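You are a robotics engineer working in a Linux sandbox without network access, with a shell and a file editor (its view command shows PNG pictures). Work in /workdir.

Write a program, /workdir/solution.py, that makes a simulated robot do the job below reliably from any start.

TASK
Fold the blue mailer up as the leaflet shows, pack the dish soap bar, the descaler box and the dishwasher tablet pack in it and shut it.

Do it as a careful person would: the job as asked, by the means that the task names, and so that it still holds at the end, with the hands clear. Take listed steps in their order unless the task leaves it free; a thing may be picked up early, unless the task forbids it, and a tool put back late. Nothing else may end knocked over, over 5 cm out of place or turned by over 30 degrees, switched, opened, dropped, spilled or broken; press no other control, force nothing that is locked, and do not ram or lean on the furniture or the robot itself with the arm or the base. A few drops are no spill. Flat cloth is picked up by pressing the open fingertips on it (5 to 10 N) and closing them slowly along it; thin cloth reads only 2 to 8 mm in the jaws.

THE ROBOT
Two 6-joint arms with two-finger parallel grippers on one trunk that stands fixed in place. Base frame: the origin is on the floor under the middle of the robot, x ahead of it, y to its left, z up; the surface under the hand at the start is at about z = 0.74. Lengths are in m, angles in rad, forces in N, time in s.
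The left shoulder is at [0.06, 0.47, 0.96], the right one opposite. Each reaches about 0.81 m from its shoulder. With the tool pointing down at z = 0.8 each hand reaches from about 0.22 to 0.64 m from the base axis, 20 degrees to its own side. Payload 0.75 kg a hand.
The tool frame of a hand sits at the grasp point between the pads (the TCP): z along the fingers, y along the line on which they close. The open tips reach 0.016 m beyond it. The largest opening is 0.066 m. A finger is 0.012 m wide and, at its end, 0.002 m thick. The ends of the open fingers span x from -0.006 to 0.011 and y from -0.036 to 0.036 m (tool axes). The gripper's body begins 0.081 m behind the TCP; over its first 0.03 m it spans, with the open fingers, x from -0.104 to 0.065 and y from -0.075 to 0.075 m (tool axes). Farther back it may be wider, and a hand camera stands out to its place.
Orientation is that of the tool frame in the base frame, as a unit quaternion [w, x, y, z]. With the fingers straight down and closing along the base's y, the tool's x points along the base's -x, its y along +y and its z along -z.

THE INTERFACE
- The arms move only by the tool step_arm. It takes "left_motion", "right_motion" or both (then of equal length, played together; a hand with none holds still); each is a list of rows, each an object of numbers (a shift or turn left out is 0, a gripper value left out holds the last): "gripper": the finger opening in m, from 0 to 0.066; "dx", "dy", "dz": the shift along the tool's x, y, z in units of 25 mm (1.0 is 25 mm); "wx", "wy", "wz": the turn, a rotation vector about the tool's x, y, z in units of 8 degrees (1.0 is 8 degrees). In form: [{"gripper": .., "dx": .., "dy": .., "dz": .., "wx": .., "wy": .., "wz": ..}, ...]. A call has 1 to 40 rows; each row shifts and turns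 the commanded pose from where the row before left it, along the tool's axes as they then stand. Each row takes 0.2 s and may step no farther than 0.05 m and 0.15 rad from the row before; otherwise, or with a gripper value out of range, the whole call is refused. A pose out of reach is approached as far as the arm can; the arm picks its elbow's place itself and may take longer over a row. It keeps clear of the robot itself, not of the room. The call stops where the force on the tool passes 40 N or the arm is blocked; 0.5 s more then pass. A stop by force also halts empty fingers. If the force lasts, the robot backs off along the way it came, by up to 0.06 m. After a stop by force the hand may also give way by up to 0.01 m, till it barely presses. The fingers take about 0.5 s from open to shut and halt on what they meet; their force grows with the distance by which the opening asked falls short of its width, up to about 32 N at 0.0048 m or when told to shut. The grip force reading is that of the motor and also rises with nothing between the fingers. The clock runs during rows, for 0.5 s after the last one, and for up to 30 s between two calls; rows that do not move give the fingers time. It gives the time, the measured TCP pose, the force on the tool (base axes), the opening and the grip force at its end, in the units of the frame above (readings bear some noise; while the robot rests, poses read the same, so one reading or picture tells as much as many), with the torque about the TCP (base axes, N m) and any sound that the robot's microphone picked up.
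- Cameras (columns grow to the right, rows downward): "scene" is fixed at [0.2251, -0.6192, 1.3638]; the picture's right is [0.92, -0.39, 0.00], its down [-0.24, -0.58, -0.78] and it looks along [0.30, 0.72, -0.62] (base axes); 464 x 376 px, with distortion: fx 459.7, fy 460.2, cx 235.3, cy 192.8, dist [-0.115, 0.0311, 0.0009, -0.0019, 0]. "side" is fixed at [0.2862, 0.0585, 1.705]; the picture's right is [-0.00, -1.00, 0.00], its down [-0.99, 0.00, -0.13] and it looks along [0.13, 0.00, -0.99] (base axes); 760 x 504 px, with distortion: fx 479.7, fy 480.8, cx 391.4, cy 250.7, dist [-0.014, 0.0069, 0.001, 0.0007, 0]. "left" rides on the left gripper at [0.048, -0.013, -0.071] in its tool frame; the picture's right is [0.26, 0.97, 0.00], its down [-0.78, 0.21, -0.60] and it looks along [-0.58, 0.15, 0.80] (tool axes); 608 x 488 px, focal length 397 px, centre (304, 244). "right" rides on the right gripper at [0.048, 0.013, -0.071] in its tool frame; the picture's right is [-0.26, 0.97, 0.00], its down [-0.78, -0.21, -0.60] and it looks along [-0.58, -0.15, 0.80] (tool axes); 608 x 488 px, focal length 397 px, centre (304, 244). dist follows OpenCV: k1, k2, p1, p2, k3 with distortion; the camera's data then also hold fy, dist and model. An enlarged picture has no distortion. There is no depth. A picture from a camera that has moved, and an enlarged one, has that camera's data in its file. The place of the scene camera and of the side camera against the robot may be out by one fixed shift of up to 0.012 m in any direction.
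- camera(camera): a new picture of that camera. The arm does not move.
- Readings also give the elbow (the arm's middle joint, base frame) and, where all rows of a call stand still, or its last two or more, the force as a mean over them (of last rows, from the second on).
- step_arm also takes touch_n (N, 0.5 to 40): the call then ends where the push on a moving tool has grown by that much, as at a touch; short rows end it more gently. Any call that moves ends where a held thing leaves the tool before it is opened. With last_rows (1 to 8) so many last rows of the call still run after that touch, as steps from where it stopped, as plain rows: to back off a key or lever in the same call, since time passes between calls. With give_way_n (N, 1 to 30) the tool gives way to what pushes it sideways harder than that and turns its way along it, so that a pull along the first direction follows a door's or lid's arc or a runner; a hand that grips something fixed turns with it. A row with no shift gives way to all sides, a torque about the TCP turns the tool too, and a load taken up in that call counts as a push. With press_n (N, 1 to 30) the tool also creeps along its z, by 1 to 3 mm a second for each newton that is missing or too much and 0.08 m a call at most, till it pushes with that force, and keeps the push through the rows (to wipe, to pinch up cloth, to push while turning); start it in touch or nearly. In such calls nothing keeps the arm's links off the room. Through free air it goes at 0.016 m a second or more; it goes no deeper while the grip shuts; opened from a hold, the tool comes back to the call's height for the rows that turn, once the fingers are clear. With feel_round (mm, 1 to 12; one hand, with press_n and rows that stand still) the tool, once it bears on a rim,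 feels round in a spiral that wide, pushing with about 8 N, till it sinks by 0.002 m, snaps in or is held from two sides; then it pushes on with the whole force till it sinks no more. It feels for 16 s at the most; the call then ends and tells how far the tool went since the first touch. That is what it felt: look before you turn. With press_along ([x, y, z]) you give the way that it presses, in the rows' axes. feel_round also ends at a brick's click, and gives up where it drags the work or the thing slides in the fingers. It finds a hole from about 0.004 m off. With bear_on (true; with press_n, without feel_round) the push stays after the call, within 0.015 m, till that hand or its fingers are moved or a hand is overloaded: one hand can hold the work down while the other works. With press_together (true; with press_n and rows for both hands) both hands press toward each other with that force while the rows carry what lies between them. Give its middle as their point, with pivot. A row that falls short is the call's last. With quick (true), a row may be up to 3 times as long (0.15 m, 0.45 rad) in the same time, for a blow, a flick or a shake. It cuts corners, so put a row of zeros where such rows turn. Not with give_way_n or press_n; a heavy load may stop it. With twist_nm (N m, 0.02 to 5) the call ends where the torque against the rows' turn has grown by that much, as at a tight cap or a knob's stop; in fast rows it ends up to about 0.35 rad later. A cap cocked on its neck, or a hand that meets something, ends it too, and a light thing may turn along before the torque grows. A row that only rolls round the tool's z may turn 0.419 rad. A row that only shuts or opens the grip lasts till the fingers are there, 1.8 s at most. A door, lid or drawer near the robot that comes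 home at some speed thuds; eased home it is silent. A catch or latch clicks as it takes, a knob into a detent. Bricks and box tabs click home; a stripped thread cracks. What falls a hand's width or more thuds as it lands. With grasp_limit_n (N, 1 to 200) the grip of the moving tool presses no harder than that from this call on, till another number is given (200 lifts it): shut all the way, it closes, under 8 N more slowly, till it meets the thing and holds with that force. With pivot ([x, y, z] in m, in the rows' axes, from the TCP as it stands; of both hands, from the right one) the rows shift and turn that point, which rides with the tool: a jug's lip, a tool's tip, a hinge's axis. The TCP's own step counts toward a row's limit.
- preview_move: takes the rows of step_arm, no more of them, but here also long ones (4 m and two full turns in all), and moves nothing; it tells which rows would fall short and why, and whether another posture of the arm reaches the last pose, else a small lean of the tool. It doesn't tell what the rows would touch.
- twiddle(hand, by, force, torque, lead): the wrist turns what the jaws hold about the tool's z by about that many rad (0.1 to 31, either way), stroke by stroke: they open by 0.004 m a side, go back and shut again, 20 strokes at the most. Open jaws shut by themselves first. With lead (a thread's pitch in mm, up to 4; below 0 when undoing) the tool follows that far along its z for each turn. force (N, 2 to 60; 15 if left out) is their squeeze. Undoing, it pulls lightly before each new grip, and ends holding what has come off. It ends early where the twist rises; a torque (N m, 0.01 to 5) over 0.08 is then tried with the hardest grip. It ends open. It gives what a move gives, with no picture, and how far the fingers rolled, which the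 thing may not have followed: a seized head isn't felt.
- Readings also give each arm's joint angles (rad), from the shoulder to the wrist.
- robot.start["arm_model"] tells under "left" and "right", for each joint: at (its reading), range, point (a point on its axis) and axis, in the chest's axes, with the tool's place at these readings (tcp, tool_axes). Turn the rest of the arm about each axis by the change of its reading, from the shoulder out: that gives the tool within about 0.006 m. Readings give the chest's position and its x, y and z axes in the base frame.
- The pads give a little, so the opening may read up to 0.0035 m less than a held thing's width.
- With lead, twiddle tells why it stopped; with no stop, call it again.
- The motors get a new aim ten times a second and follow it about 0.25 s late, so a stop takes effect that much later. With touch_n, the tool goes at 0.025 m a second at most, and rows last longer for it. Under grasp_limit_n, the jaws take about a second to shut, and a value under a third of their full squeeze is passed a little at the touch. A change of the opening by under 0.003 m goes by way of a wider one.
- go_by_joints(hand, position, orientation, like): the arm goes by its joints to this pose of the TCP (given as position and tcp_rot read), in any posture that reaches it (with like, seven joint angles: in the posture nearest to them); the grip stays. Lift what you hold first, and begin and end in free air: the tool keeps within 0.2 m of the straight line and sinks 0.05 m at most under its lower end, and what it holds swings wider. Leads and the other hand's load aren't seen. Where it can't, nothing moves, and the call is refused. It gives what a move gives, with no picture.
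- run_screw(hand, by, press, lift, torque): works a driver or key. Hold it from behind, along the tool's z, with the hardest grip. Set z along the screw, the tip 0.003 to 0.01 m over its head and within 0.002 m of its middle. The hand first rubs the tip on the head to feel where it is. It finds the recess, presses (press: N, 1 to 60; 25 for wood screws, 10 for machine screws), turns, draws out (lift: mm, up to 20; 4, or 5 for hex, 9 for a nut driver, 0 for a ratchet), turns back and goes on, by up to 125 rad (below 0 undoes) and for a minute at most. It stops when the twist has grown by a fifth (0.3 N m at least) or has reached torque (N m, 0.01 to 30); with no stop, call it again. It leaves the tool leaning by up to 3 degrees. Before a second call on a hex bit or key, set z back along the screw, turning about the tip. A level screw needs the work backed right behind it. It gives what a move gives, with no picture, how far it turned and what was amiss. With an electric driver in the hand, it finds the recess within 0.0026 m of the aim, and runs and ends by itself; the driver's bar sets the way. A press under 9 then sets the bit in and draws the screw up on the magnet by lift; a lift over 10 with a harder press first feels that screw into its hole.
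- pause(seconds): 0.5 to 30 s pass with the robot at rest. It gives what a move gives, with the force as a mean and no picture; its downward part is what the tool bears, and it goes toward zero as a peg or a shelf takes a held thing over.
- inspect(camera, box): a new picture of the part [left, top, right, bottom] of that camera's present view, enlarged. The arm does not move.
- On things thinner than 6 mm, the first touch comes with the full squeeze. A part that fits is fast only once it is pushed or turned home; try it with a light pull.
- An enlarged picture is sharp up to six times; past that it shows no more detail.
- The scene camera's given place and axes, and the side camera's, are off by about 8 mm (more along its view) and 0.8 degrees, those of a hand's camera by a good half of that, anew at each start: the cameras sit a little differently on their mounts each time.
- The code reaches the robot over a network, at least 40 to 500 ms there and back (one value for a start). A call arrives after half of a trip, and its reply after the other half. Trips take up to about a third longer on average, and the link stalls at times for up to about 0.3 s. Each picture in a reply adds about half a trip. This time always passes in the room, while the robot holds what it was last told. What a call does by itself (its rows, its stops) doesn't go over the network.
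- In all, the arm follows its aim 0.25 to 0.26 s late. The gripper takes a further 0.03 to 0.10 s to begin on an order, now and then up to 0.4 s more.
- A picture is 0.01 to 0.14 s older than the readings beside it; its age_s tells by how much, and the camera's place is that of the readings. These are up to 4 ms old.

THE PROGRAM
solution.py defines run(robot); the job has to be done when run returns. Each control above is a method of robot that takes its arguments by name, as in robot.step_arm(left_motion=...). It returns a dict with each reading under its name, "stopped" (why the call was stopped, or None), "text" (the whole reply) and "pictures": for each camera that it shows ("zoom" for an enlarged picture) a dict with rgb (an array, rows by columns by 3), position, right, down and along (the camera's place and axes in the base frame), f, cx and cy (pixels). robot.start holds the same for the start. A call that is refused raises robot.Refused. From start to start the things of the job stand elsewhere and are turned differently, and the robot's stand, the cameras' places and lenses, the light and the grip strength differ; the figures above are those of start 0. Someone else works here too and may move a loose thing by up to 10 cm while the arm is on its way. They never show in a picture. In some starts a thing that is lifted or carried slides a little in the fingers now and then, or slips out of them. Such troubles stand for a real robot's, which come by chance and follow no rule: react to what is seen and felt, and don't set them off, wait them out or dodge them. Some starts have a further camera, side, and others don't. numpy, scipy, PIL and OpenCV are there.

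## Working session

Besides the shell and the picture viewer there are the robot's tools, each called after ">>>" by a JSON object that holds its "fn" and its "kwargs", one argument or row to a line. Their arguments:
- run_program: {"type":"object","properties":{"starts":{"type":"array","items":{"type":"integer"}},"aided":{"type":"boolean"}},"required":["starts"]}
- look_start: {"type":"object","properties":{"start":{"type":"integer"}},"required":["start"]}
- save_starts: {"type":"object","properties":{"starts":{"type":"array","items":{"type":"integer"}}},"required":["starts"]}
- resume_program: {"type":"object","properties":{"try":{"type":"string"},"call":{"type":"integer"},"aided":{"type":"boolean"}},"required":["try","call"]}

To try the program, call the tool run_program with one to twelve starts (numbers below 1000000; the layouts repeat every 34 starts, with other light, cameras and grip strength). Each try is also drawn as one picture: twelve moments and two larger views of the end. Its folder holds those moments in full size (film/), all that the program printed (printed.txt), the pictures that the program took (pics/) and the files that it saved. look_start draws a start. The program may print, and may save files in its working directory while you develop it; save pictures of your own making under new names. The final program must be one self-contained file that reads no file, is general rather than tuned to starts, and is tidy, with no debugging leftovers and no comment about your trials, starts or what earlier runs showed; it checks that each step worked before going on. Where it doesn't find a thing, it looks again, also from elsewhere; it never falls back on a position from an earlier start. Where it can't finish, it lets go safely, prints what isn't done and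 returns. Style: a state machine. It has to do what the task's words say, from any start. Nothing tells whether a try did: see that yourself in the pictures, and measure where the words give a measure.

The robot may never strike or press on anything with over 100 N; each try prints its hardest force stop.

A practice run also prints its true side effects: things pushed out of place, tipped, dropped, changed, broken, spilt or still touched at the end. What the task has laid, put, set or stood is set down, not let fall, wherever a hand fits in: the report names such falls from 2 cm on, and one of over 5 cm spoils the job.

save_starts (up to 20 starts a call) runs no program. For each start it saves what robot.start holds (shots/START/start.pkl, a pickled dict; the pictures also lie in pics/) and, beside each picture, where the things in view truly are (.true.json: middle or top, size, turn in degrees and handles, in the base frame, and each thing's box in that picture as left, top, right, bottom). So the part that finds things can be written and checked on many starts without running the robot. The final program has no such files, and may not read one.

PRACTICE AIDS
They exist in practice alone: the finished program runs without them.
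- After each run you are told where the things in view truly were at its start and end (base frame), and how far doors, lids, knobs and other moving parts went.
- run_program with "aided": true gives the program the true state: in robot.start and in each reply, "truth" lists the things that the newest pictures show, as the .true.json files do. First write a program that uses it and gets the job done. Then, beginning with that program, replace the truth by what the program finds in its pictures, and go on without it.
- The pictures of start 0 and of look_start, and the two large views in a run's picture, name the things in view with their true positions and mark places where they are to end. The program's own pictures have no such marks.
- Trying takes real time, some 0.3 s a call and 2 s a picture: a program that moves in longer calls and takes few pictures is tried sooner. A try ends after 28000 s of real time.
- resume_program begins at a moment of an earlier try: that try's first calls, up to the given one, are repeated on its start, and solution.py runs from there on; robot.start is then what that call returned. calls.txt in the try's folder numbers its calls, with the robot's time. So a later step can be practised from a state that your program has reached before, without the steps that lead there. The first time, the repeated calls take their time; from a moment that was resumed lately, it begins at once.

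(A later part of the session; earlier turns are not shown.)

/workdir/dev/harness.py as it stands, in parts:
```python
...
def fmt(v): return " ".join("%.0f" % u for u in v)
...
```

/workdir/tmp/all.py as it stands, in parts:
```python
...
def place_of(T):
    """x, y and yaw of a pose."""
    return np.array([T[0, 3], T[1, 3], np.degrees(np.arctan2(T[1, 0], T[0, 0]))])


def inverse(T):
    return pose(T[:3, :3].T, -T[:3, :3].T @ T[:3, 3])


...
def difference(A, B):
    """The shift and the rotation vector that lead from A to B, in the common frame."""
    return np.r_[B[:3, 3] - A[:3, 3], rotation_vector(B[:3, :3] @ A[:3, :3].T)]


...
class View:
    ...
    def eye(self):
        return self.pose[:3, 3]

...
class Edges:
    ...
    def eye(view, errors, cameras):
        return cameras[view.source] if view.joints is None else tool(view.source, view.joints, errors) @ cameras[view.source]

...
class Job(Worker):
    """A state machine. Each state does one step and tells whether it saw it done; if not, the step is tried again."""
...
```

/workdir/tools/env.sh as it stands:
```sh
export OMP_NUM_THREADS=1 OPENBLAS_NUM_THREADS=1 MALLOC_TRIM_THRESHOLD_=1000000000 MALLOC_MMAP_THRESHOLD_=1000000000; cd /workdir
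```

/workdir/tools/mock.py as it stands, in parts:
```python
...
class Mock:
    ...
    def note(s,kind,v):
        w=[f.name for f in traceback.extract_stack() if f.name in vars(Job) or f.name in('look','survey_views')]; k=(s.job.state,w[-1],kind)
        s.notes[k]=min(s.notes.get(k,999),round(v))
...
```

```bash
cd /workdir; . tools/env.sh; cat dev/harness.py dev/probe.py tools/build.py | head -c 7000
```

```text
# ================================================================ DEV HARNESS
import pickle as _pk, time as _time, traceback as _tb, zlib as _zl, sys as _sys
np.set_printoptions(precision=1, suppress=True, linewidth=200)
LOG = []; MARKS = []; JOB = []
def note(*a, **k): print(*a, **k, file=open("states.txt", "a"))
def fmt(v): return " ".join("%.0f" % u for u in v)
class Proxy:
    def __init__(s, robot, n=0):
        s._r = robot; s.n = n; s.start = robot.start; s.Refused = robot.Refused; s.last = robot.start; s.t = 0; s.truth = robot.start.get("truth")
    def __getattr__(s, k):
        f = getattr(s._r, k)
        def g(*a, **kw):
            if k == "inspect" or k == "camera": s.cam = kw["camera"]
            s.n += 1; r = f(*a, **kw); s.last = r; s.t = r.get("time", s.t)
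            if r.get("truth"): s.truth = r["truth"]
            if r.get("stopped"): note("   STOP", s.n, where().split("/")[-1], r["stopped"][:70])
            if r.get("heard"): note("<%s>" % r["heard"], end="")
            return r
        return g
def where():
    return "/".join("%s:%d" % (f.name, f.lineno) for f in _tb.extract_stack()[:-2] if f.name in vars(Job) and f.name not in ("run", "go", "travel"))
_view_init = View.__init__
def _init(s, picture, source, joints=None):
    _view_init(s, picture, source, joints)
    if JOB:
        j = JOB[0]; p = j.body.robot
        s.entry = dict(kind="view", call=p.n, source=source, joints=joints, meta={k: v for k, v in picture.items() if k != "rgb"}, where=where(), truth=p.last.get("truth"))
        LOG.append(s.entry)
View.__init__ = _init
for _name in ("hand_view", "fixed_view"):
    def _wrap(f):
        def g(*a, **k):
            v = f(*a, **k); v.entry["pose"] = v.pose; return v
        return g
    setattr(Body, _name, _wrap(getattr(Body, _name)))
CLASSES = {c.__name__: c for c in globals().copy().values() if isinstance(c, type) and c.__module__ == Arm.__module__}
def pack_state(o):
    if isinstance(o, Proxy): return None
    if isinstance(o, View): return ("@", "View", {k: v for k, v in vars(o).items() if k in ("source", "joints", "pose", "given_pose", "focal", "centre", "size")})
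    if type(o).__name__ in CLASSES and not isinstance(o, tuple): return ("@", type(o).__name__, pack_state(vars(o)))
    if type(o) is dict: return {k: pack_state(v) for k, v in o.items()}
    if type(o) is list: return [pack_state(v) for v in o]
    return o
def unpack_state(o):
    if type(o) is tuple and len(o) == 3 and isinstance(o[0], str) and o[0] == "@":
        x = object.__new__(CLASSES[o[1]]); x.__dict__.update(unpack_state(o[2])); return x
    if type(o) is dict: return {k: unpack_state(v) for k, v in o.items()}
    if type(o) is list: return [unpack_state(v) for v in o]
    return o
_step = Job.step
def _logged_step(s, state):
    MARKS.append((state, s.body.robot.n, _zl.compress(_pk.dumps(pack_state(s)))))
    note("%s #%d" % (state.replace(" the",""), s.body.robot.n), end=" ")
    if state in STOP_AT: raise KeyboardInterrupt
    return _step(s, state)
Job.step = _logged_step
STOP_AT = ()
MOVES = []
_take = Body.take
def _logged_take(b, r):
    _take(b, r); j = JOB[0] if JOB else None
    if j is not None:
        F = j.mailer.frame if j.mailer else np.eye(4); out = []
        for arm in b.arms.values():
            tip = lambda T: apply(inverse(F) @ T, FINGERTIP); e = difference(arm.aim, arm.pose)
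            out.append("%s %s e %s r%.1f F %s g%.0f" % (arm.name[0].upper(), fmt(tip(arm.pose)), fmt(tip(arm.pose) - tip(arm.aim)), np.degrees(np.linalg.norm(e[3:])), fmt(r[arm.name + "_force"]), arm.opening))
        odd = [l for l in str(r.get("text")).split("\n") if any(k in l for k in ("short", "reach", "stopped", "longer"))]
        MOVES.append("%d %.0fs %s | %s | %s" % (b.robot.n, b.robot.t, where().split("/")[-1], " | ".join(out), " ".join(odd)[:200]))
    return r
Body.take = _logged_take
def run(robot):
    proxy = Proxy(robot)
    if RESUME:
        state, proxy.n, blob = RESUME; job = unpack_state(_pk.loads(_zl.decompress(blob))); job.body.robot = proxy; job.body.take(robot.start); job.state = state
    else:
        _pk.dump({k: v for k, v in robot.start.items() if k != "pictures"} | {"pictures": {n: {k: v for k, v in p.items() if k != "rgb"} for n, p in robot.start["pictures"].items()}}, open("start.pkl", "wb"))
        job = Job(proxy)
    JOB.append(job)
    try: job.run()
    except KeyboardInterrupt: pass
    except Exception: print(_tb.format_exc()[-1500:])
    finally:
        open("moves.txt", "w").write("\n".join(MOVES)); _pk.dump(LOG, open("log.pkl", "wb")); _pk.dump(MARKS, open("marks.pkl", "wb")); print("calls", proxy.n, "time", proxy.t)
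# after each move in some states: truth, the hands' errors and forces
PROBE=(); PROBE_IN=()
_play=Body.play
def _probed(b,paths,*a,**k):
    r=_play(b,paths,*a,**k); j=JOB[0]; w=where()
    if j.state in PROBE and "look" not in [f.name for f in _tb.extract_stack()] and (not PROBE_IN or any(n in w for n in PROBE_IN)):
        last=b.robot.last; M,A=gather(j.fixed_views()); t=A.pop("tilt",0); F=j.mailer.frame; out=[]
        for sd in paths:
            arm=b.arms[sd]; tip=lambda T:apply(inverse(F)@T,FINGERTIP); e=difference(arm.aim,arm.pose)
            out.append("%s tip %s err %s rot %s F %s"%(arm.name[0],fmt(tip(arm.pose)),fmt(tip(arm.pose)-tip(arm.aim))," ".join("%.1f"%v for v in np.degrees(e[3:])),fmt(last[arm.name+"_force"])))
        print(b.robot.n,w.split("/")[-1],"|"," ".join(out),"|",None if M is None else fmt(place_of(inverse(F)@j.B@M)),"t%d"%t,short({k:v for k,v in A.items() if k in SHOW}),file=open("probe.txt","a"))
    return r
Body.play=_probed
SHOW=("back","front","lid")
"""build.py final | build.py dev/override.py [RUN START MARK_INDEX_OR_NAME]"""
import sys,glob,pickle
src=''.join(open(f).read() for f in sorted(glob.glob('/workdir/dev/final/*.py')))
if sys.argv[1]!='final':
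    src+=open('/workdir/dev/harness.py').read(); R=None
    if len(sys.argv)>2:
        d=glob.glob(f'/workdir/runs/{int(sys.argv[2]):03d}_start{sys.argv[3]}')[0]; M=pickle.load(open(d+'/marks.pkl','rb')); k=sys.argv[4]
        R=[m for m in M if m[1]==int(k)][-1] if k.isdigit() else [m for m in M if m[0]==k][0]
        if len(sys.argv)>5: R=(sys.argv[5],)+R[1:]
        print('resume',d.split('/')[-1],'call',R[1],R[0],len(R[2]))
    src+=f'RESUME={R!r}\n'+''.join(open(f).read() for f in sys.argv[1].split(','))
compile(src,'s','exec'); open('/workdir/solution.py','w').write(src)
```

```bash
cd /workdir; . tools/env.sh; cat >> dev/aid.py <<'EOF'
_bo=Job.bring_over
def _bring_over(s,side,item,frame,offset):
    try: _bo(s,side,item,frame,offset)
    finally: note("[slide %s %.2f]"%(fmt(difference(np.eye(4),item.slide)*[1,1,1,57,57,57]),item.scores if np.isscalar(item.scores) else -1),end="")
Job.bring_over=_bring_over
_dr=Job.drag
def _drag(s,stage):
    _dr(s,stage); note("[drag %s slid %.0f]"%(fmt(place_of(inverse(s.places[stage])@s.mailer.frame)),np.abs(s.slid).max()),end="")
Job.drag=_drag
EOF
cat > dev/t.py <<'EOF'
SHOW=("back","front","lid","tuck")
PROBE=(); Job.TRIES=3
EOF
python3 tools/build.py dev/aid.py,dev/probe.py,dev/t.py
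```

```text
(no output)
```

>>> {"fn": "run_program", "kwargs": {
  "starts": [139,141,145,146,148,163,138,140,142,143],
  "aided": true
}}

```text
start 139: the program ran to its end; ended at 1090 s after 707 calls; force stops 1, the hardest at 40 N; side effects: none; picture: runs/073_start139/film.png
truly, at the start (base frame, m): blue mailer middle [0.325, -0.175, 0.741], turned -78.0 degrees; dish soap bar middle [0.507, 0.131, 0.749], turned 107.0 degrees; blue mailer inside top [0.329, -0.174, 0.743], turned -78.0 degrees; descaler box middle [0.299, 0.141, 0.748], turned -66.0 degrees; dishwasher tablet pack middle [0.519, -0.321, 0.748], turned -84.0 degrees; vent tube middle [0.372, 0.275, 0.8], turned -90.0 degrees; blue mailer left inner wall middle [0.287, 0.005, 0.741], turned to -0.0 degrees (shut 90.0, open 0.0); blue mailer left wall top middle [0.294, -0.028, 0.741], turned to -0.0 degrees (shut 90.0, open 0.0); blue mailer right back ear middle [0.419, -0.256, 0.741], turned to 0.0 degrees (shut 90.0, open 0.0); blue mailer right outer wall middle [0.349, -0.287, 0.741], turned to -0.0 degrees (shut 90.0, open 0.0); vent tube middle [0.442, 0.275, 0.8], turned -90.0 degrees; blue mailer right wall top middle [0.356, -0.321, 0.741], turned to -0.0 degrees (shut 90.0, open 0.0); blue mailer left back ear middle [0.378, -0.062, 0.741], turned to 0.0 degrees (shut 90.0, open 0.0); blue mailer left outer wall middle [0.301, -0.062, 0.741], turned to -0.0 degrees (shut 90.0, open 0.0); blue mailer right inner wall middle [0.363, -0.354, 0.741], turned to -0.0 degrees (shut 90.0, open 0.0); blue mailer back wall middle [0.401, -0.159, 0.741], turned to -0.0 degrees (shut 90.0, open 0.0)
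truly, at the end (base frame, m): blue mailer middle [0.413, -0.114, 0.741], turned -80.0 degrees; dish soap bar middle [0.269, -0.075, 0.749], turned -179.0 degrees; blue mailer inside top [0.417, -0.113, 0.743], turned -80.0 degrees; descaler box middle [0.25, 0.18, 0.748], turned 121.0 degrees; dishwasher tablet pack middle [0.535, -0.346, 0.748], turned 30.0 degrees; blue mailer right wall top middle [0.426, -0.193, 0.805], turned to 82.9 degrees (shut 90.0, open 0.0); blue mailer right lid wing middle [0.483, -0.198, 0.847], turned to 0.8 degrees (shut 90.0, open 0.0); blue mailer right front ear middle [0.397, -0.198, 0.774], turned to 89.3 degrees (shut 90.0, open 0.0); blue mailer right outer wall middle [0.427, -0.196, 0.773], turned to 89.5 degrees (shut 90.0, open 0.0); blue mailer right inner wall middle [0.426, -0.189, 0.775], turned to 96.4 degrees (shut 90.0, open 0.0); blue mailer right back ear middle [0.455, -0.188, 0.773], turned to 89.3 degrees (shut 90.0, open 0.0); blue mailer tuck flap middle [0.474, -0.103, 0.919], turned to 0.0 degrees (shut 90.0, open 0.0); blue mailer front wall middle [0.364, -0.122, 0.772], turned to 83.2 degrees (shut 90.0, open 0.0); blue mailer lid middle [0.468, -0.104, 0.848], turned to 0.3 degrees (shut 90.0, open 0.0); vent tube middle [0.372, 0.275, 0.8], turned -90.0 degrees; vent tube middle [0.442, 0.275, 0.8], turned -90.0 degrees
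truly, parts that move: blue mailer left inner wall turns from 90 (shut) to 0 (open) degrees: -0 at the start, -0 to 32.2 on the way, 13.8 at the end; blue mailer left wall top turns from 90 (shut) to 0 (open) degrees: -0 at the start, -0.3 to 98 on the way, 51.8 at the end; blue mailer right back ear turns from 90 (shut) to 0 (open) degrees: 0 at the start, -42.5 to 143.8 on the way, 89.3 at the end; blue mailer right outer wall turns from 90 (shut) to 0 (open) degrees: -0 at the start, -0.1 to 90.4 on the way, 89.5 at the end; blue mailer right wall top turns from 90 (shut) to 0 (open) degrees: -0 at the start, -0 to 98.3 on the way, 82.9 at the end; blue mailer left back ear turns from 90 (shut) to 0 (open) degrees: 0 at the start, -42.4 to 149.1 on the way, 85.7 at the end; blue mailer left outer wall turns from 90 (shut) to 0 (open) degrees: -0 at the start, -0.2 to 92.2 on the way, 51.2 at the end; blue mailer right inner wall turns from 90 (shut) to 0 (open) degrees: -0 at the start, -0 to 111.3 on the way, 96.4 at the end
lock the left wall: the left arm cannot reach [384. -50.  31.]
FAILED lock the left wall 606
lock the left wall: the left arm cannot reach [386. -58.  39.]
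FAILED lock the left wall 643
lock the left wall: stopped in row 7 (left hand): the force on the tool passed its limit at 40 N
FAILED lock the left wall 694
Not done: lock the left wall, set the box down, pack the descaler box, pack the tablet pack, pack the soap bar, fold the left wing, fold the right wing, fold the tuck flap, shut the lid
calls 707 time 1089.9

start 141: the program ran to its end; ended at 1225 s after 775 calls; force stops 0; side effects: none; picture: runs/073_start141/film.png
truly, at the start (base frame, m): blue mailer middle [0.447, -0.142, 0.741], turned -125.0 degrees; dish soap bar middle [0.365, 0.192, 0.749], turned -116.0 degrees; blue mailer inside top [0.451, -0.145, 0.743], turned -125.0 degrees; descaler box middle [0.616, 0.089, 0.748], turned -18.0 degrees; dishwasher tablet pack middle [0.476, -0.381, 0.748], turned -14.0 degrees; blue mailer left front ear middle [0.443, -0.018, 0.741], turned to -0.0 degrees (shut 90.0, open 0.0); blue mailer front wall middle [0.385, -0.098, 0.741], turned to 0.0 degrees (shut 90.0, open 0.0); blue mailer right outer wall middle [0.381, -0.236, 0.741], turned to -0.0 degrees (shut 90.0, open 0.0); blue mailer right wall top middle [0.361, -0.265, 0.741], turned to -0.0 degrees (shut 90.0, open 0.0); blue mailer right front ear middle [0.328, -0.181, 0.741], turned to -0.0 degrees (shut 90.0, open 0.0); blue mailer right inner wall middle [0.342, -0.293, 0.741], turned to -0.0 degrees (shut 90.0, open 0.0); blue mailer right back ear middle [0.452, -0.267, 0.741], turned to 0.0 degrees (shut 90.0, open 0.0); blue mailer left outer wall middle [0.514, -0.048, 0.741], turned to -0.0 degrees (shut 90.0, open 0.0); blue mailer left wall top middle [0.534, -0.02, 0.741], turned to -0.0 degrees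 (shut 90.0, open 0.0); blue mailer left inner wall middle [0.553, 0.008, 0.741], turned to -0.0 degrees (shut 90.0, open 0.0); blue mailer back wall middle [0.511, -0.187, 0.741], turned to -0.0 degrees (shut 90.0, open 0.0)
truly, at the end (base frame, m): blue mailer middle [0.366, -0.051, 0.741], turned -89.0 degrees; dish soap bar middle [0.369, -0.05, 0.769], turned -178.0 degrees; blue mailer inside top [0.37, -0.051, 0.743], turned -89.0 degrees; descaler box middle [0.369, -0.016, 0.751], turned -2.0 degrees; dishwasher tablet pack middle [0.368, -0.077, 0.751], turned 1.0 degrees; vent tube middle [0.472, 0.325, 0.8], turned -90.0 degrees; vent tube middle [0.542, 0.325, 0.8], turned -90.0 degrees; blue mailer right wall top middle [0.367, -0.131, 0.805], turned to 82.5 degrees (shut 90.0, open 0.0); bottle teat middle [0.452, 0.415, 0.758], turned -90.0 degrees; vent tube middle [0.612, 0.325, 0.8], turned -90.0 degrees; blue mailer right outer wall middle [0.367, -0.135, 0.773], turned to 89.6 degrees (shut 90.0, open 0.0); blue mailer right inner wall middle [0.367, -0.127, 0.775], turned to 96.8 degrees (shut 90.0, open 0.0); blue mailer right front ear middle [0.339, -0.132, 0.773], turned to 89.3 degrees (shut 90.0, open 0.0); blue mailer right lid wing middle [0.369, -0.12, 0.78], turned to 98.9 degrees (shut 90.0, open 0.0); blue mailer right back ear middle [0.393, -0.131, 0.771], turned to 89.4 degrees (shut 90.0, open 0.0); bottle teat middle [0.537, 0.415, 0.758], turned -90.0 degrees
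truly, parts that move: blue mailer left front ear turns from 90 (shut) to 0 (open) degrees: -0 at the start, -46.6 to 137.8 on the way, 89.3 at the end; blue mailer front wall turns from 90 (shut) to 0 (open) degrees: 0 at the start, -0.2 to 154.3 on the way, 85 at the end; blue mailer right outer wall turns from 90 (shut) to 0 (open) degrees: -0 at the start, -0.1 to 90.4 on the way, 89.6 at the end; blue mailer right wall top turns from 90 (shut) to 0 (open) degrees: -0 at the start, -0 to 99.1 on the way, 82.5 at the end; blue mailer right front ear turns from 90 (shut) to 0 (open) degrees: -0 at the start, -46.6 to 144.6 on the way, 89.3 at the end; blue mailer right inner wall turns from 90 (shut) to 0 (open) degrees: -0 at the start, -0 to 109.4 on the way, 96.8 at the end; blue mailer right back ear turns from 90 (shut) to 0 (open) degrees: 0 at the start, -45.7 to 139.9 on the way, 89.4 at the end; blue mailer left outer wall turns from 90 (shut) to 0 (open) degrees: -0 at the start, -0.2 to 90.4 on the way, 89.6 at the end
calls 775 time 1225.2

start 145: the program ran to its end; ended at 1274 s after 820 calls; force stops 0; side effects: none; picture: runs/073_start145/film.png
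truly, at the start (base frame, m): blue mailer middle [0.381, -0.039, 0.741], turned -126.0 degrees; dish soap bar middle [0.548, 0.211, 0.749], turned 44.0 degrees; blue mailer inside top [0.385, -0.042, 0.743], turned -126.0 degrees; descaler box middle [0.318, 0.267, 0.748], turned -27.0 degrees; dishwasher tablet pack middle [0.563, -0.317, 0.748], turned 29.0 degrees; blue mailer right outer wall middle [0.314, -0.133, 0.741], turned to -0.0 degrees (shut 90.0, open 0.0); blue mailer right wall top middle [0.294, -0.161, 0.741], turned to -0.0 degrees (shut 90.0, open 0.0); blue mailer right back ear middle [0.384, -0.164, 0.741], turned to 0.0 degrees (shut 90.0, open 0.0); blue mailer right front ear middle [0.262, -0.076, 0.741], turned to -0.0 degrees (shut 90.0, open 0.0); blue mailer right inner wall middle [0.274, -0.189, 0.741], turned to -0.0 degrees (shut 90.0, open 0.0); blue mailer back wall middle [0.444, -0.084, 0.741], turned to -0.0 degrees (shut 90.0, open 0.0); blue mailer front wall middle [0.319, 0.005, 0.741], turned to 0.0 degrees (shut 90.0, open 0.0); blue mailer right lid wing middle [0.449, -0.205, 0.741], turned to 0.0 degrees (shut 90.0, open 0.0); blue mailer lid middle [0.505, -0.128, 0.741], turned to -0.0 degrees (shut 90.0, open 0.0); blue mailer left back ear middle [0.501, -0.002, 0.741], turned to 0.0 degrees (shut 90.0, open 0.0); blue mailer left outer wall middle [0.448, 0.054, 0.741], turned to -0.0 degrees (shut 90.0, open 0.0)
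truly, at the end (base frame, m): blue mailer middle [0.343, -0.044, 0.741], turned -87.0 degrees; dish soap bar middle [0.343, -0.045, 0.769], turned 4.0 degrees; blue mailer inside top [0.347, -0.044, 0.743], turned -87.0 degrees; descaler box middle [0.344, -0.015, 0.751], turned -177.0 degrees; dishwasher tablet pack middle [0.348, -0.069, 0.751], turned 2.0 degrees; vent tube middle [0.422, 0.325, 0.8], turned -90.0 degrees; vent tube middle [0.492, 0.325, 0.8], turned -90.0 degrees; vent tube middle [0.562, 0.325, 0.8], turned -90.0 degrees; bottle teat middle [0.402, 0.415, 0.758], turned -90.0 degrees; blue mailer right wall top middle [0.347, -0.124, 0.805], turned to 83.9 degrees (shut 90.0, open 0.0); bottle teat middle [0.487, 0.415, 0.758], turned -90.0 degrees; blue mailer right outer wall middle [0.347, -0.127, 0.773], turned to 89.6 degrees (shut 90.0, open 0.0); blue mailer right inner wall middle [0.347, -0.12, 0.775], turned to 95.4 degrees (shut 90.0, open 0.0); blue mailer right back ear middle [0.372, -0.123, 0.771], turned to 89.4 degrees (shut 90.0, open 0.0); blue mailer right front ear middle [0.319, -0.125, 0.773], turned to 89.3 degrees (shut 90.0, open 0.0); blue mailer right lid wing middle [0.349, -0.112, 0.78], turned to 98.8 degrees (shut 90.0, open 0.0)
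truly, parts that move: blue mailer right outer wall turns from 90 (shut) to 0 (open) degrees: -0 at the start, -0.1 to 90.4 on the way, 89.6 at the end; blue mailer right wall top turns from 90 (shut) to 0 (open) degrees: -0 at the start, -0 to 98.2 on the way, 83.9 at the end; blue mailer right back ear turns from 90 (shut) to 0 (open) degrees: 0 at the start, -43.5 to 140.9 on the way, 89.4 at the end; blue mailer right front ear turns from 90 (shut) to 0 (open) degrees: -0 at the start, -47 to 136.9 on the way, 89.3 at the end; blue mailer right inner wall turns from 90 (shut) to 0 (open) degrees: -0 at the start, -0 to 110.8 on the way, 95.4 at the end; blue mailer back wall turns from 90 (shut) to 0 (open) degrees: -0 at the start, -0 to 153.6 on the way, 91.2 at the end; blue mailer front wall turns from 90 (shut) to 0 (open) degrees: 0 at the start, 0 to 154.5 on the way, 85.2 at the end; blue mailer right lid wing turns from 90 (shut) to 0 (open) degrees: 0 at the start, 0 to 172 on the way, 98.8 at the end
calls 820 time 1273.5

start 146: the program ran to its end; ended at 1380 s after 797 calls; force stops 0; side effects: none; picture: runs/073_start146/film.png
truly, at the start (base frame, m): blue mailer middle [0.258, 0.016, 0.741], turned -100.0 degrees; dish soap bar middle [0.347, 0.318, 0.749], turned -43.0 degrees; blue mailer inside top [0.262, 0.016, 0.743], turned -100.0 degrees; descaler box middle [0.487, 0.207, 0.748], turned -115.0 degrees; dishwasher tablet pack middle [0.5, -0.214, 0.748], turned -12.0 degrees; vent tube middle [0.462, 0.425, 0.8], turned -90.0 degrees; vent tube middle [0.392, 0.425, 0.8], turned -90.0 degrees; vent tube middle [0.322, 0.425, 0.8], turned -90.0 degrees; blue mailer right back ear middle [0.315, -0.095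, 0.741], turned to 0.0 degrees (shut 90.0, open 0.0); blue mailer right lid wing middle [0.391, -0.104, 0.741], turned to 0.0 degrees (shut 90.0, open 0.0); blue mailer back wall middle [0.334, 0.003, 0.741], turned to -0.0 degrees (shut 90.0, open 0.0); blue mailer lid middle [0.408, -0.011, 0.741], turned to -0.0 degrees (shut 90.0, open 0.0); blue mailer right outer wall middle [0.238, -0.097, 0.741], turned to -0.0 degrees (shut 90.0, open 0.0); blue mailer right wall top middle [0.232, -0.131, 0.741], turned to -0.0 degrees (shut 90.0, open 0.0); blue mailer left inner wall middle [0.291, 0.197, 0.741], turned to -0.0 degrees (shut 90.0, open 0.0); blue mailer right inner wall middle [0.226, -0.165, 0.741], turned to -0.0 degrees (shut 90.0, open 0.0)
truly, at the end (base frame, m): blue mailer middle [0.368, -0.018, 0.741], turned -92.0 degrees; dish soap bar middle [0.367, -0.017, 0.769], turned 177.0 degrees; blue mailer inside top [0.372, -0.018, 0.743], turned -92.0 degrees; descaler box middle [0.37, 0.011, 0.751], turned 176.0 degrees; dishwasher tablet pack middle [0.369, -0.042, 0.751], turned -3.0 degrees; vent tube middle [0.392, 0.425, 0.8], turned -90.0 degrees; vent tube middle [0.322, 0.425, 0.8], turned -90.0 degrees; vent tube middle [0.462, 0.425, 0.8], turned -90.0 degrees; blue mailer right wall top middle [0.364, -0.098, 0.805], turned to 82.7 degrees (shut 90.0, open 0.0); bottle teat middle [0.387, 0.515, 0.758], turned -90.0 degrees; bottle teat middle [0.302, 0.515, 0.758], turned -90.0 degrees; blue mailer right outer wall middle [0.364, -0.101, 0.773], turned to 89.6 degrees (shut 90.0, open 0.0); bottle teat middle [0.472, 0.515, 0.758], turned -90.0 degrees; blue mailer right back ear middle [0.389, -0.099, 0.771], turned to 89.4 degrees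 (shut 90.0, open 0.0); blue mailer right inner wall middle [0.365, -0.094, 0.775], turned to 96.5 degrees (shut 90.0, open 0.0); blue mailer right front ear middle [0.336, -0.097, 0.773], turned to 89.3 degrees (shut 90.0, open 0.0)
truly, parts that move: blue mailer right back ear turns from 90 (shut) to 0 (open) degrees: 0 at the start, -47.9 to 141.8 on the way, 89.4 at the end; blue mailer right lid wing turns from 90 (shut) to 0 (open) degrees: 0 at the start, -0.2 to 172 on the way, 99.1 at the end; blue mailer back wall turns from 90 (shut) to 0 (open) degrees: -0 at the start, -0 to 154.8 on the way, 91.2 at the end; blue mailer lid turns from 90 (shut) to 0 (open) degrees: -0 at the start, -0.6 to 91.8 on the way, 91.6 at the end; blue mailer right outer wall turns from 90 (shut) to 0 (open) degrees: -0 at the start, -0.1 to 90.4 on the way, 89.6 at the end; blue mailer right wall top turns from 90 (shut) to 0 (open) degrees: -0 at the start, -0 to 99.4 on the way, 82.7 at the end; blue mailer left inner wall turns from 90 (shut) to 0 (open) degrees: -0 at the start, -0 to 111.5 on the way, 84.3 at the end; blue mailer right inner wall turns from 90 (shut) to 0 (open) degrees: -0 at the start, -0 to 109.5 on the way, 96.5 at the end
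calls 797 time 1380.0

start 148: the program ran to its end; ended at 1256 s after 786 calls; force stops 0; side effects: none; picture: runs/073_start148/film.png
truly, at the start (base frame, m): blue mailer middle [0.27, -0.037, 0.741], turned -90.0 degrees; dish soap bar middle [0.407, 0.174, 0.749], turned 123.0 degrees; blue mailer inside top [0.274, -0.037, 0.743], turned -90.0 degrees; descaler box middle [0.278, 0.285, 0.748], turned 27.0 degrees; dishwasher tablet pack middle [0.544, -0.233, 0.748], turned -39.0 degrees; vent tube middle [0.372, 0.325, 0.8], turned -90.0 degrees; blue mailer left inner wall middle [0.272, 0.147, 0.741], turned to -0.0 degrees (shut 90.0, open 0.0); blue mailer left wall top middle [0.272, 0.113, 0.741], turned to -0.0 degrees (shut 90.0, open 0.0); vent tube middle [0.442, 0.325, 0.8], turned -90.0 degrees; blue mailer left back ear middle [0.347, 0.062, 0.741], turned to 0.0 degrees (shut 90.0, open 0.0); blue mailer left outer wall middle [0.271, 0.078, 0.741], turned to -0.0 degrees (shut 90.0, open 0.0); blue mailer left lid wing middle [0.423, 0.057, 0.741], turned to 0.0 degrees (shut 90.0, open 0.0); blue mailer right back ear middle [0.345, -0.137, 0.741], turned to 0.0 degrees (shut 90.0, open 0.0); vent tube middle [0.512, 0.325, 0.8], turned -90.0 degrees; blue mailer left front ear middle [0.196, 0.063, 0.741], turned to -0.0 degrees (shut 90.0, open 0.0); blue mailer right outer wall middle [0.269, -0.152, 0.741], turned to -0.0 degrees (shut 90.0, open 0.0)
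truly, at the end (base frame, m): blue mailer middle [0.376, -0.054, 0.741], turned -89.0 degrees; dish soap bar middle [0.376, -0.055, 0.769], turned 1.0 degrees; blue mailer inside top [0.38, -0.054, 0.743], turned -89.0 degrees; descaler box middle [0.38, -0.022, 0.751], turned -2.0 degrees; dishwasher tablet pack middle [0.376, -0.077, 0.751], turned 2.0 degrees; vent tube middle [0.372, 0.325, 0.8], turned -90.0 degrees; vent tube middle [0.442, 0.325, 0.8], turned -90.0 degrees; vent tube middle [0.512, 0.325, 0.8], turned -90.0 degrees; bottle teat middle [0.352, 0.415, 0.758], turned -90.0 degrees; bottle teat middle [0.437, 0.415, 0.758], turned -90.0 degrees; blue mailer right wall top middle [0.377, -0.135, 0.805], turned to 82.8 degrees (shut 90.0, open 0.0); blue mailer right outer wall middle [0.377, -0.138, 0.773], turned to 89.6 degrees (shut 90.0, open 0.0); bottle teat middle [0.522, 0.415, 0.758], turned -90.0 degrees; blue mailer right front ear middle [0.349, -0.135, 0.773], turned to 89.3 degrees (shut 90.0, open 0.0); blue mailer right inner wall middle [0.377, -0.131, 0.775], turned to 96.5 degrees (shut 90.0, open 0.0); blue mailer right lid wing middle [0.379, -0.123, 0.78], turned to 98.8 degrees (shut 90.0, open 0.0)
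truly, parts that move: blue mailer left inner wall turns from 90 (shut) to 0 (open) degrees: -0 at the start, -0 to 111.2 on the way, 98.1 at the end; blue mailer left wall top turns from 90 (shut) to 0 (open) degrees: -0 at the start, -0 to 97.9 on the way, 81.2 at the end; blue mailer left back ear turns from 90 (shut) to 0 (open) degrees: 0 at the start, -41.4 to 147.2 on the way, 89.4 at the end; blue mailer left outer wall turns from 90 (shut) to 0 (open) degrees: -0 at the start, -0.2 to 90.4 on the way, 89.6 at the end; blue mailer left lid wing turns from 90 (shut) to 0 (open) degrees: 0 at the start, -2.6 to 172 on the way, 99.3 at the end; blue mailer right back ear turns from 90 (shut) to 0 (open) degrees: 0 at the start, -41.4 to 141.7 on the way, 89.4 at the end; blue mailer left front ear turns from 90 (shut) to 0 (open) degrees: -0 at the start, -48.7 to 138.7 on the way, 89.3 at the end; blue mailer right outer wall turns from 90 (shut) to 0 (open) degrees: -0 at the start, -0.1 to 90.4 on the way, 89.6 at the end
calls 786 time 1255.7

start 163: the program ran to its end; ended at 1164 s after 784 calls; force stops 0; side effects: none; picture: runs/073_start163/film.png
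truly, at the start (base frame, m): blue mailer middle [0.401, -0.06, 0.741], turned -110.0 degrees; dish soap bar middle [0.39, 0.299, 0.749], turned -152.0 degrees; blue mailer inside top [0.405, -0.061, 0.743], turned -110.0 degrees; descaler box middle [0.604, 0.176, 0.748], turned 92.0 degrees; dishwasher tablet pack middle [0.614, -0.265, 0.748], turned -138.0 degrees; blue mailer right front ear middle [0.296, -0.127, 0.741], turned to -0.0 degrees (shut 90.0, open 0.0); blue mailer front wall middle [0.33, -0.033, 0.741], turned to 0.0 degrees (shut 90.0, open 0.0); blue mailer right outer wall middle [0.361, -0.167, 0.741], turned to -0.0 degrees (shut 90.0, open 0.0); blue mailer right wall top middle [0.349, -0.2, 0.741], turned to -0.0 degrees (shut 90.0, open 0.0); blue mailer left front ear middle [0.366, 0.06, 0.741], turned to -0.0 degrees (shut 90.0, open 0.0); blue mailer right inner wall middle [0.337, -0.232, 0.741], turned to -0.0 degrees (shut 90.0, open 0.0); blue mailer left inner wall middle [0.466, 0.113, 0.741], turned to -0.0 degrees (shut 90.0, open 0.0); blue mailer left wall top middle [0.454, 0.081, 0.741], turned to -0.0 degrees (shut 90.0, open 0.0); blue mailer right back ear middle [0.437, -0.179, 0.741], turned to 0.0 degrees (shut 90.0, open 0.0); blue mailer left outer wall middle [0.442, 0.048, 0.741], turned to -0.0 degrees (shut 90.0, open 0.0); vent tube middle [0.472, 0.375, 0.8], turned -90.0 degrees
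truly, at the end (base frame, m): blue mailer middle [0.374, -0.013, 0.741], turned -90.0 degrees; dish soap bar middle [0.377, -0.012, 0.769], turned -180.0 degrees; blue mailer inside top [0.378, -0.013, 0.743], turned -90.0 degrees; descaler box middle [0.379, 0.02, 0.751], turned 177.0 degrees; dishwasher tablet pack middle [0.378, -0.036, 0.751], turned -177.0 degrees; vent tube middle [0.472, 0.375, 0.8], turned -90.0 degrees; vent tube middle [0.542, 0.375, 0.8], turned -90.0 degrees; bottle teat middle [0.452, 0.465, 0.758], turned -90.0 degrees; vent tube middle [0.612, 0.375, 0.8], turned -90.0 degrees; blue mailer right wall top middle [0.375, -0.093, 0.805], turned to 80.4 degrees (shut 90.0, open 0.0); blue mailer right outer wall middle [0.375, -0.096, 0.773], turned to 89.6 degrees (shut 90.0, open 0.0); blue mailer left wall top middle [0.374, 0.067, 0.805], turned to 81.6 degrees (shut 90.0, open 0.0); blue mailer right front ear middle [0.346, -0.093, 0.773], turned to 89.3 degrees (shut 90.0, open 0.0); blue mailer right inner wall middle [0.375, -0.089, 0.775], turned to 98.9 degrees (shut 90.0, open 0.0); blue mailer right back ear middle [0.4, -0.093, 0.771], turned to 89.4 degrees (shut 90.0, open 0.0); blue mailer right lid wing middle [0.377, -0.081, 0.78], turned to 98.7 degrees (shut 90.0, open 0.0)
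truly, parts that move: blue mailer right front ear turns from 90 (shut) to 0 (open) degrees: -0 at the start, -43.9 to 137.9 on the way, 89.3 at the end; blue mailer front wall turns from 90 (shut) to 0 (open) degrees: 0 at the start, -0.1 to 153.6 on the way, 84 at the end; blue mailer right outer wall turns from 90 (shut) to 0 (open) degrees: -0 at the start, -0.1 to 90.4 on the way, 89.6 at the end; blue mailer right wall top turns from 90 (shut) to 0 (open) degrees: -0 at the start, -0 to 96 on the way, 80.4 at the end; blue mailer left front ear turns from 90 (shut) to 0 (open) degrees: -0 at the start, -43.8 to 132.9 on the way, 89.3 at the end; blue mailer right inner wall turns from 90 (shut) to 0 (open) degrees: -0 at the start, -0 to 110.4 on the way, 98.9 at the end; blue mailer left inner wall turns from 90 (shut) to 0 (open) degrees: -0 at the start, -0 to 112.6 on the way, 97.7 at the end; blue mailer left wall top turns from 90 (shut) to 0 (open) degrees: -0 at the start, -0 to 96.6 on the way, 81.6 at the end
calls 784 time 1164.0

start 138: the program ran to its end; ended at 1187 s after 729 calls; force stops 0; side effects: none; picture: runs/073_start138/film.png
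truly, at the start (base frame, m): blue mailer middle [0.39, 0.039, 0.741], turned -123.0 degrees; dish soap bar middle [0.313, 0.362, 0.749], turned -170.0 degrees; blue mailer inside top [0.394, 0.037, 0.743], turned -123.0 degrees; descaler box middle [0.43, 0.323, 0.748], turned -21.0 degrees; dishwasher tablet pack middle [0.287, -0.225, 0.748], turned 25.0 degrees; vent tube middle [0.442, 0.475, 0.8], turned -90.0 degrees; vent tube middle [0.372, 0.475, 0.8], turned -90.0 degrees; vent tube middle [0.512, 0.475, 0.8], turned -90.0 degrees; blue mailer right outer wall middle [0.328, -0.058, 0.741], turned to -0.0 degrees (shut 90.0, open 0.0); blue mailer right wall top middle [0.309, -0.087, 0.741], turned to -0.0 degrees (shut 90.0, open 0.0); blue mailer right back ear middle [0.4, -0.085, 0.741], turned to 0.0 degrees (shut 90.0, open 0.0); blue mailer right inner wall middle [0.291, -0.115, 0.741], turned to -0.0 degrees (shut 90.0, open 0.0); blue mailer right front ear middle [0.273, -0.004, 0.741], turned to -0.0 degrees (shut 90.0, open 0.0); blue mailer back wall middle [0.455, -0.003, 0.741], turned to -0.0 degrees (shut 90.0, open 0.0); blue mailer right lid wing middle [0.467, -0.123, 0.741], turned to 0.0 degrees (shut 90.0, open 0.0); blue mailer left inner wall middle [0.49, 0.194, 0.741], turned to -0.0 degrees (shut 90.0, open 0.0)
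truly, at the end (base frame, m): blue mailer middle [0.366, -0.022, 0.741], turned -88.0 degrees; dish soap bar middle [0.364, -0.021, 0.769], turned -1.0 degrees; blue mailer inside top [0.37, -0.022, 0.743], turned -88.0 degrees; descaler box middle [0.367, 0.015, 0.751], turned 179.0 degrees; dishwasher tablet pack middle [0.367, -0.044, 0.751], turned -178.0 degrees; vent tube middle [0.372, 0.475, 0.8], turned -90.0 degrees; vent tube middle [0.442, 0.475, 0.8], turned -90.0 degrees; vent tube middle [0.512, 0.475, 0.8], turned -90.0 degrees; blue mailer right wall top middle [0.369, -0.102, 0.805], turned to 82.9 degrees (shut 90.0, open 0.0); blue mailer right outer wall middle [0.369, -0.105, 0.773], turned to 89.6 degrees (shut 90.0, open 0.0); blue mailer right inner wall middle [0.368, -0.098, 0.775], turned to 96.4 degrees (shut 90.0, open 0.0); blue mailer right front ear middle [0.341, -0.103, 0.773], turned to 89.3 degrees (shut 90.0, open 0.0); blue mailer right lid wing middle [0.37, -0.09, 0.78], turned to 99.1 degrees (shut 90.0, open 0.0); blue mailer left wall top middle [0.364, 0.058, 0.805], turned to 83.6 degrees (shut 90.0, open 0.0); bottle teat middle [0.352, 0.565, 0.758], turned -90.0 degrees; bottle teat middle [0.437, 0.565, 0.758], turned -90.0 degrees
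truly, parts that move: blue mailer right outer wall turns from 90 (shut) to 0 (open) degrees: -0 at the start, -0.1 to 90.4 on the way, 89.6 at the end; blue mailer right wall top turns from 90 (shut) to 0 (open) degrees: -0 at the start, -0 to 99.3 on the way, 82.9 at the end; blue mailer right back ear turns from 90 (shut) to 0 (open) degrees: 0 at the start, -49.7 to 141.1 on the way, 89.4 at the end; blue mailer right inner wall turns from 90 (shut) to 0 (open) degrees: -0 at the start, -0 to 98.5 on the way, 96.4 at the end; blue mailer right front ear turns from 90 (shut) to 0 (open) degrees: -0 at the start, -46.2 to 137.7 on the way, 89.3 at the end; blue mailer back wall turns from 90 (shut) to 0 (open) degrees: -0 at the start, -0 to 155.4 on the way, 91.2 at the end; blue mailer right lid wing turns from 90 (shut) to 0 (open) degrees: 0 at the start, 0 to 172 on the way, 99.1 at the end; blue mailer left inner wall turns from 90 (shut) to 0 (open) degrees: -0 at the start, -0 to 110.1 on the way, 95.7 at the end
calls 729 time 1186.9

start 140: the program ran to its end; ended at 1160 s after 771 calls; force stops 0; side effects: none; picture: runs/073_start140/film.png
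truly, at the start (base frame, m): blue mailer middle [0.358, -0.042, 0.741], turned -81.0 degrees; dish soap bar middle [0.439, 0.187, 0.749], turned 149.0 degrees; blue mailer inside top [0.362, -0.042, 0.743], turned -81.0 degrees; descaler box middle [0.568, 0.2, 0.748], turned -156.0 degrees; dishwasher tablet pack middle [0.53, -0.267, 0.748], turned -20.0 degrees; blue mailer right wall top middle [0.382, -0.19, 0.741], turned to -0.0 degrees (shut 90.0, open 0.0); blue mailer right inner wall middle [0.387, -0.224, 0.741], turned to -0.0 degrees (shut 90.0, open 0.0); blue mailer right outer wall middle [0.376, -0.156, 0.741], turned to -0.0 degrees (shut 90.0, open 0.0); blue mailer right front ear middle [0.299, -0.153, 0.741], turned to -0.0 degrees (shut 90.0, open 0.0); blue mailer right back ear middle [0.448, -0.129, 0.741], turned to 0.0 degrees (shut 90.0, open 0.0); blue mailer left inner wall middle [0.329, 0.139, 0.741], turned to -0.0 degrees (shut 90.0, open 0.0); vent tube middle [0.372, 0.375, 0.8], turned -90.0 degrees; blue mailer left wall top middle [0.334, 0.106, 0.741], turned to -0.0 degrees (shut 90.0, open 0.0); blue mailer left outer wall middle [0.34, 0.071, 0.741], turned to -0.0 degrees (shut 90.0, open 0.0); blue mailer front wall middle [0.282, -0.055, 0.741], turned to 0.0 degrees (shut 90.0, open 0.0); vent tube middle [0.442, 0.375, 0.8], turned -90.0 degrees
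truly, at the end (base frame, m): blue mailer middle [0.367, -0.049, 0.741], turned -89.0 degrees; dish soap bar middle [0.37, -0.05, 0.769], turned 1.0 degrees; blue mailer inside top [0.371, -0.049, 0.743], turned -89.0 degrees; descaler box middle [0.375, -0.009, 0.751], turned 179.0 degrees; dishwasher tablet pack middle [0.368, -0.073, 0.751], turned 0.0 degrees; vent tube middle [0.372, 0.375, 0.8], turned -90.0 degrees; vent tube middle [0.442, 0.375, 0.8], turned -90.0 degrees; vent tube middle [0.512, 0.375, 0.8], turned -90.0 degrees; blue mailer right wall top middle [0.368, -0.13, 0.805], turned to 80.9 degrees (shut 90.0, open 0.0); bottle teat middle [0.352, 0.465, 0.758], turned -90.0 degrees; bottle teat middle [0.437, 0.465, 0.758], turned -90.0 degrees; blue mailer right outer wall middle [0.368, -0.133, 0.773], turned to 89.6 degrees (shut 90.0, open 0.0); blue mailer right inner wall middle [0.367, -0.126, 0.775], turned to 98.3 degrees (shut 90.0, open 0.0); blue mailer right front ear middle [0.339, -0.13, 0.773], turned to 89.3 degrees (shut 90.0, open 0.0); blue mailer right back ear middle [0.393, -0.129, 0.771], turned to 89.4 degrees (shut 90.0, open 0.0); blue mailer right lid wing middle [0.37, -0.118, 0.78], turned to 98.8 degrees (shut 90.0, open 0.0)
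truly, parts that move: blue mailer right wall top turns from 90 (shut) to 0 (open) degrees: -0 at the start, -0 to 98.2 on the way, 80.9 at the end; blue mailer right inner wall turns from 90 (shut) to 0 (open) degrees: -0 at the start, -0 to 112 on the way, 98.3 at the end; blue mailer right outer wall turns from 90 (shut) to 0 (open) degrees: -0 at the start, -0.1 to 90.4 on the way, 89.6 at the end; blue mailer right front ear turns from 90 (shut) to 0 (open) degrees: -0 at the start, -48.1 to 142.3 on the way, 89.3 at the end; blue mailer right back ear turns from 90 (shut) to 0 (open) degrees: 0 at the start, -43.5 to 142 on the way, 89.4 at the end; blue mailer left inner wall turns from 90 (shut) to 0 (open) degrees: -0 at the start, -0 to 110.6 on the way, 96 at the end; blue mailer left wall top turns from 90 (shut) to 0 (open) degrees: -0 at the start, -0 to 98.1 on the way, 83.3 at the end; blue mailer left outer wall turns from 90 (shut) to 0 (open) degrees: -0 at the start, -0.2 to 90.4 on the way, 89.6 at the end
calls 771 time 1160.3

start 142: the program ran to its end; ended at 1192 s after 729 calls; force stops 0; side effects: none; picture: runs/073_start142/film.png
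truly, at the start (base frame, m): blue mailer middle [0.365, -0.029, 0.741], turned -127.0 degrees; dish soap bar middle [0.316, 0.228, 0.749], turned 21.0 degrees; blue mailer inside top [0.368, -0.031, 0.743], turned -127.0 degrees; descaler box middle [0.515, 0.229, 0.748], turned -91.0 degrees; dishwasher tablet pack middle [0.52, -0.316, 0.748], turned -39.0 degrees; blue mailer left front ear middle [0.365, 0.096, 0.741], turned to -0.0 degrees (shut 90.0, open 0.0); blue mailer left wall top middle [0.455, 0.091, 0.741], turned to -0.0 degrees (shut 90.0, open 0.0); blue mailer left inner wall middle [0.476, 0.118, 0.741], turned to -0.0 degrees (shut 90.0, open 0.0); blue mailer left outer wall middle [0.434, 0.063, 0.741], turned to -0.0 degrees (shut 90.0, open 0.0); blue mailer front wall middle [0.304, 0.017, 0.741], turned to 0.0 degrees (shut 90.0, open 0.0); blue mailer left back ear middle [0.485, 0.005, 0.741], turned to 0.0 degrees (shut 90.0, open 0.0); vent tube middle [0.422, 0.375, 0.8], turned -90.0 degrees; vent tube middle [0.492, 0.375, 0.8], turned -90.0 degrees; blue mailer back wall middle [0.427, -0.075, 0.741], turned to -0.0 degrees (shut 90.0, open 0.0); vent tube middle [0.562, 0.375, 0.8], turned -90.0 degrees; blue mailer right outer wall middle [0.296, -0.121, 0.741], turned to -0.0 degrees (shut 90.0, open 0.0)
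truly, at the end (base frame, m): blue mailer middle [0.369, -0.019, 0.741], turned -91.0 degrees; dish soap bar middle [0.369, -0.019, 0.769], turned 179.0 degrees; blue mailer inside top [0.373, -0.019, 0.743], turned -91.0 degrees; descaler box middle [0.372, 0.014, 0.751], turned 176.0 degrees; dishwasher tablet pack middle [0.371, -0.042, 0.751], turned -2.0 degrees; vent tube middle [0.422, 0.375, 0.8], turned -90.0 degrees; vent tube middle [0.492, 0.375, 0.8], turned -90.0 degrees; vent tube middle [0.562, 0.375, 0.8], turned -90.0 degrees; bottle teat middle [0.402, 0.465, 0.758], turned -90.0 degrees; blue mailer right wall top middle [0.368, -0.099, 0.805], turned to 81.9 degrees (shut 90.0, open 0.0); bottle teat middle [0.487, 0.465, 0.758], turned -90.0 degrees; blue mailer right outer wall middle [0.368, -0.102, 0.773], turned to 89.6 degrees (shut 90.0, open 0.0); blue mailer right inner wall middle [0.368, -0.095, 0.775], turned to 97.4 degrees (shut 90.0, open 0.0); blue mailer right back ear middle [0.393, -0.099, 0.771], turned to 89.4 degrees (shut 90.0, open 0.0); blue mailer right front ear middle [0.339, -0.098, 0.773], turned to 89.3 degrees (shut 90.0, open 0.0); blue mailer right lid wing middle [0.37, -0.087, 0.78], turned to 99.0 degrees (shut 90.0, open 0.0)
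truly, parts that move: blue mailer left front ear turns from 90 (shut) to 0 (open) degrees: -0 at the start, -49 to 141.2 on the way, 89.3 at the end; blue mailer left wall top turns from 90 (shut) to 0 (open) degrees: -0 at the start, -0 to 99.3 on the way, 81.3 at the end; blue mailer left inner wall turns from 90 (shut) to 0 (open) degrees: -0 at the start, -0 to 109.7 on the way, 98 at the end; blue mailer left outer wall turns from 90 (shut) to 0 (open) degrees: -0 at the start, -0.3 to 90.3 on the way, 89.6 at the end; blue mailer front wall turns from 90 (shut) to 0 (open) degrees: 0 at the start, 0 to 155.1 on the way, 85.4 at the end; blue mailer left back ear turns from 90 (shut) to 0 (open) degrees: 0 at the start, -44.9 to 150 on the way, 89.4 at the end; blue mailer back wall turns from 90 (shut) to 0 (open) degrees: -0 at the start, -0 to 153.9 on the way, 91.2 at the end; blue mailer right outer wall turns from 90 (shut) to 0 (open) degrees: -0 at the start, -0.1 to 90.4 on the way, 89.6 at the end
calls 729 time 1191.8

start 143: the program ran to its end; ended at 1295 s after 822 calls; force stops 0; side effects: none; picture: runs/073_start143/film.png
truly, at the start (base frame, m): blue mailer middle [0.298, -0.124, 0.741], turned -91.0 degrees; dish soap bar middle [0.611, 0.066, 0.749], turned -21.0 degrees; blue mailer inside top [0.302, -0.124, 0.743], turned -91.0 degrees; descaler box middle [0.472, 0.102, 0.748], turned 74.0 degrees; dishwasher tablet pack middle [0.47, -0.347, 0.748], turned 80.0 degrees; blue mailer left inner wall middle [0.302, 0.06, 0.741], turned to -0.0 degrees (shut 90.0, open 0.0); blue mailer left wall top middle [0.301, 0.026, 0.741], turned to -0.0 degrees (shut 90.0, open 0.0); blue mailer left outer wall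 middle [0.301, -0.009, 0.741], turned to -0.0 degrees (shut 90.0, open 0.0); blue mailer left front ear middle [0.225, -0.023, 0.741], turned to -0.0 degrees (shut 90.0, open 0.0); blue mailer left back ear middle [0.376, -0.026, 0.741], turned to 0.0 degrees (shut 90.0, open 0.0); vent tube middle [0.372, 0.275, 0.8], turned -90.0 degrees; blue mailer right inner wall middle [0.294, -0.308, 0.741], turned to -0.0 degrees (shut 90.0, open 0.0); blue mailer right back ear middle [0.371, -0.225, 0.741], turned to 0.0 degrees (shut 90.0, open 0.0); blue mailer right wall top middle [0.295, -0.274, 0.741], turned to -0.0 degrees (shut 90.0, open 0.0); blue mailer right lid wing middle [0.447, -0.222, 0.741], turned to 0.0 degrees (shut 90.0, open 0.0); blue mailer right outer wall middle [0.295, -0.239, 0.741], turned to -0.0 degrees (shut 90.0, open 0.0)
truly, at the end (base frame, m): blue mailer middle [0.332, -0.077, 0.741], turned -89.0 degrees; dish soap bar middle [0.333, -0.078, 0.769], turned 0.0 degrees; blue mailer inside top [0.336, -0.077, 0.743], turned -89.0 degrees; descaler box middle [0.333, -0.046, 0.751], turned -1.0 degrees; dishwasher tablet pack middle [0.335, -0.101, 0.751], turned 1.0 degrees; vent tube middle [0.372, 0.275, 0.8], turned -90.0 degrees; vent tube middle [0.442, 0.275, 0.8], turned -90.0 degrees; vent tube middle [0.512, 0.275, 0.8], turned -90.0 degrees; bottle teat middle [0.352, 0.365, 0.758], turned -90.0 degrees; blue mailer right wall top middle [0.334, -0.157, 0.805], turned to 83.9 degrees (shut 90.0, open 0.0); bottle teat middle [0.437, 0.365, 0.758], turned -90.0 degrees; blue mailer right outer wall middle [0.334, -0.161, 0.773], turned to 89.6 degrees (shut 90.0, open 0.0); blue mailer right back ear middle [0.359, -0.157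, 0.771], turned to 89.4 degrees (shut 90.0, open 0.0); blue mailer right inner wall middle [0.333, -0.154, 0.775], turned to 95.4 degrees (shut 90.0, open 0.0); blue mailer right lid wing middle [0.336, -0.146, 0.78], turned to 98.8 degrees (shut 90.0, open 0.0); blue mailer right front ear middle [0.304, -0.158, 0.774], turned to 89.3 degrees (shut 90.0, open 0.0)
truly, parts that move: blue mailer left inner wall turns from 90 (shut) to 0 (open) degrees: -0 at the start, -0 to 110.8 on the way, 97.2 at the end; blue mailer left wall top turns from 90 (shut) to 0 (open) degrees: -0 at the start, -0 to 97.9 on the way, 82 at the end; blue mailer left outer wall turns from 90 (shut) to 0 (open) degrees: -0 at the start, -0.2 to 90.3 on the way, 89.6 at the end; blue mailer left front ear turns from 90 (shut) to 0 (open) degrees: -0 at the start, -43.2 to 137.9 on the way, 89.3 at the end; blue mailer left back ear turns from 90 (shut) to 0 (open) degrees: 0 at the start, -43.3 to 146.8 on the way, 89.4 at the end; blue mailer right inner wall turns from 90 (shut) to 0 (open) degrees: -0 at the start, -0 to 111.1 on the way, 95.4 at the end; blue mailer right back ear turns from 90 (shut) to 0 (open) degrees: 0 at the start, -43.4 to 140.6 on the way, 89.4 at the end; blue mailer right wall top turns from 90 (shut) to 0 (open) degrees: -0 at the start, -0 to 97.7 on the way, 83.9 at the end
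calls 822 time 1294.6
```

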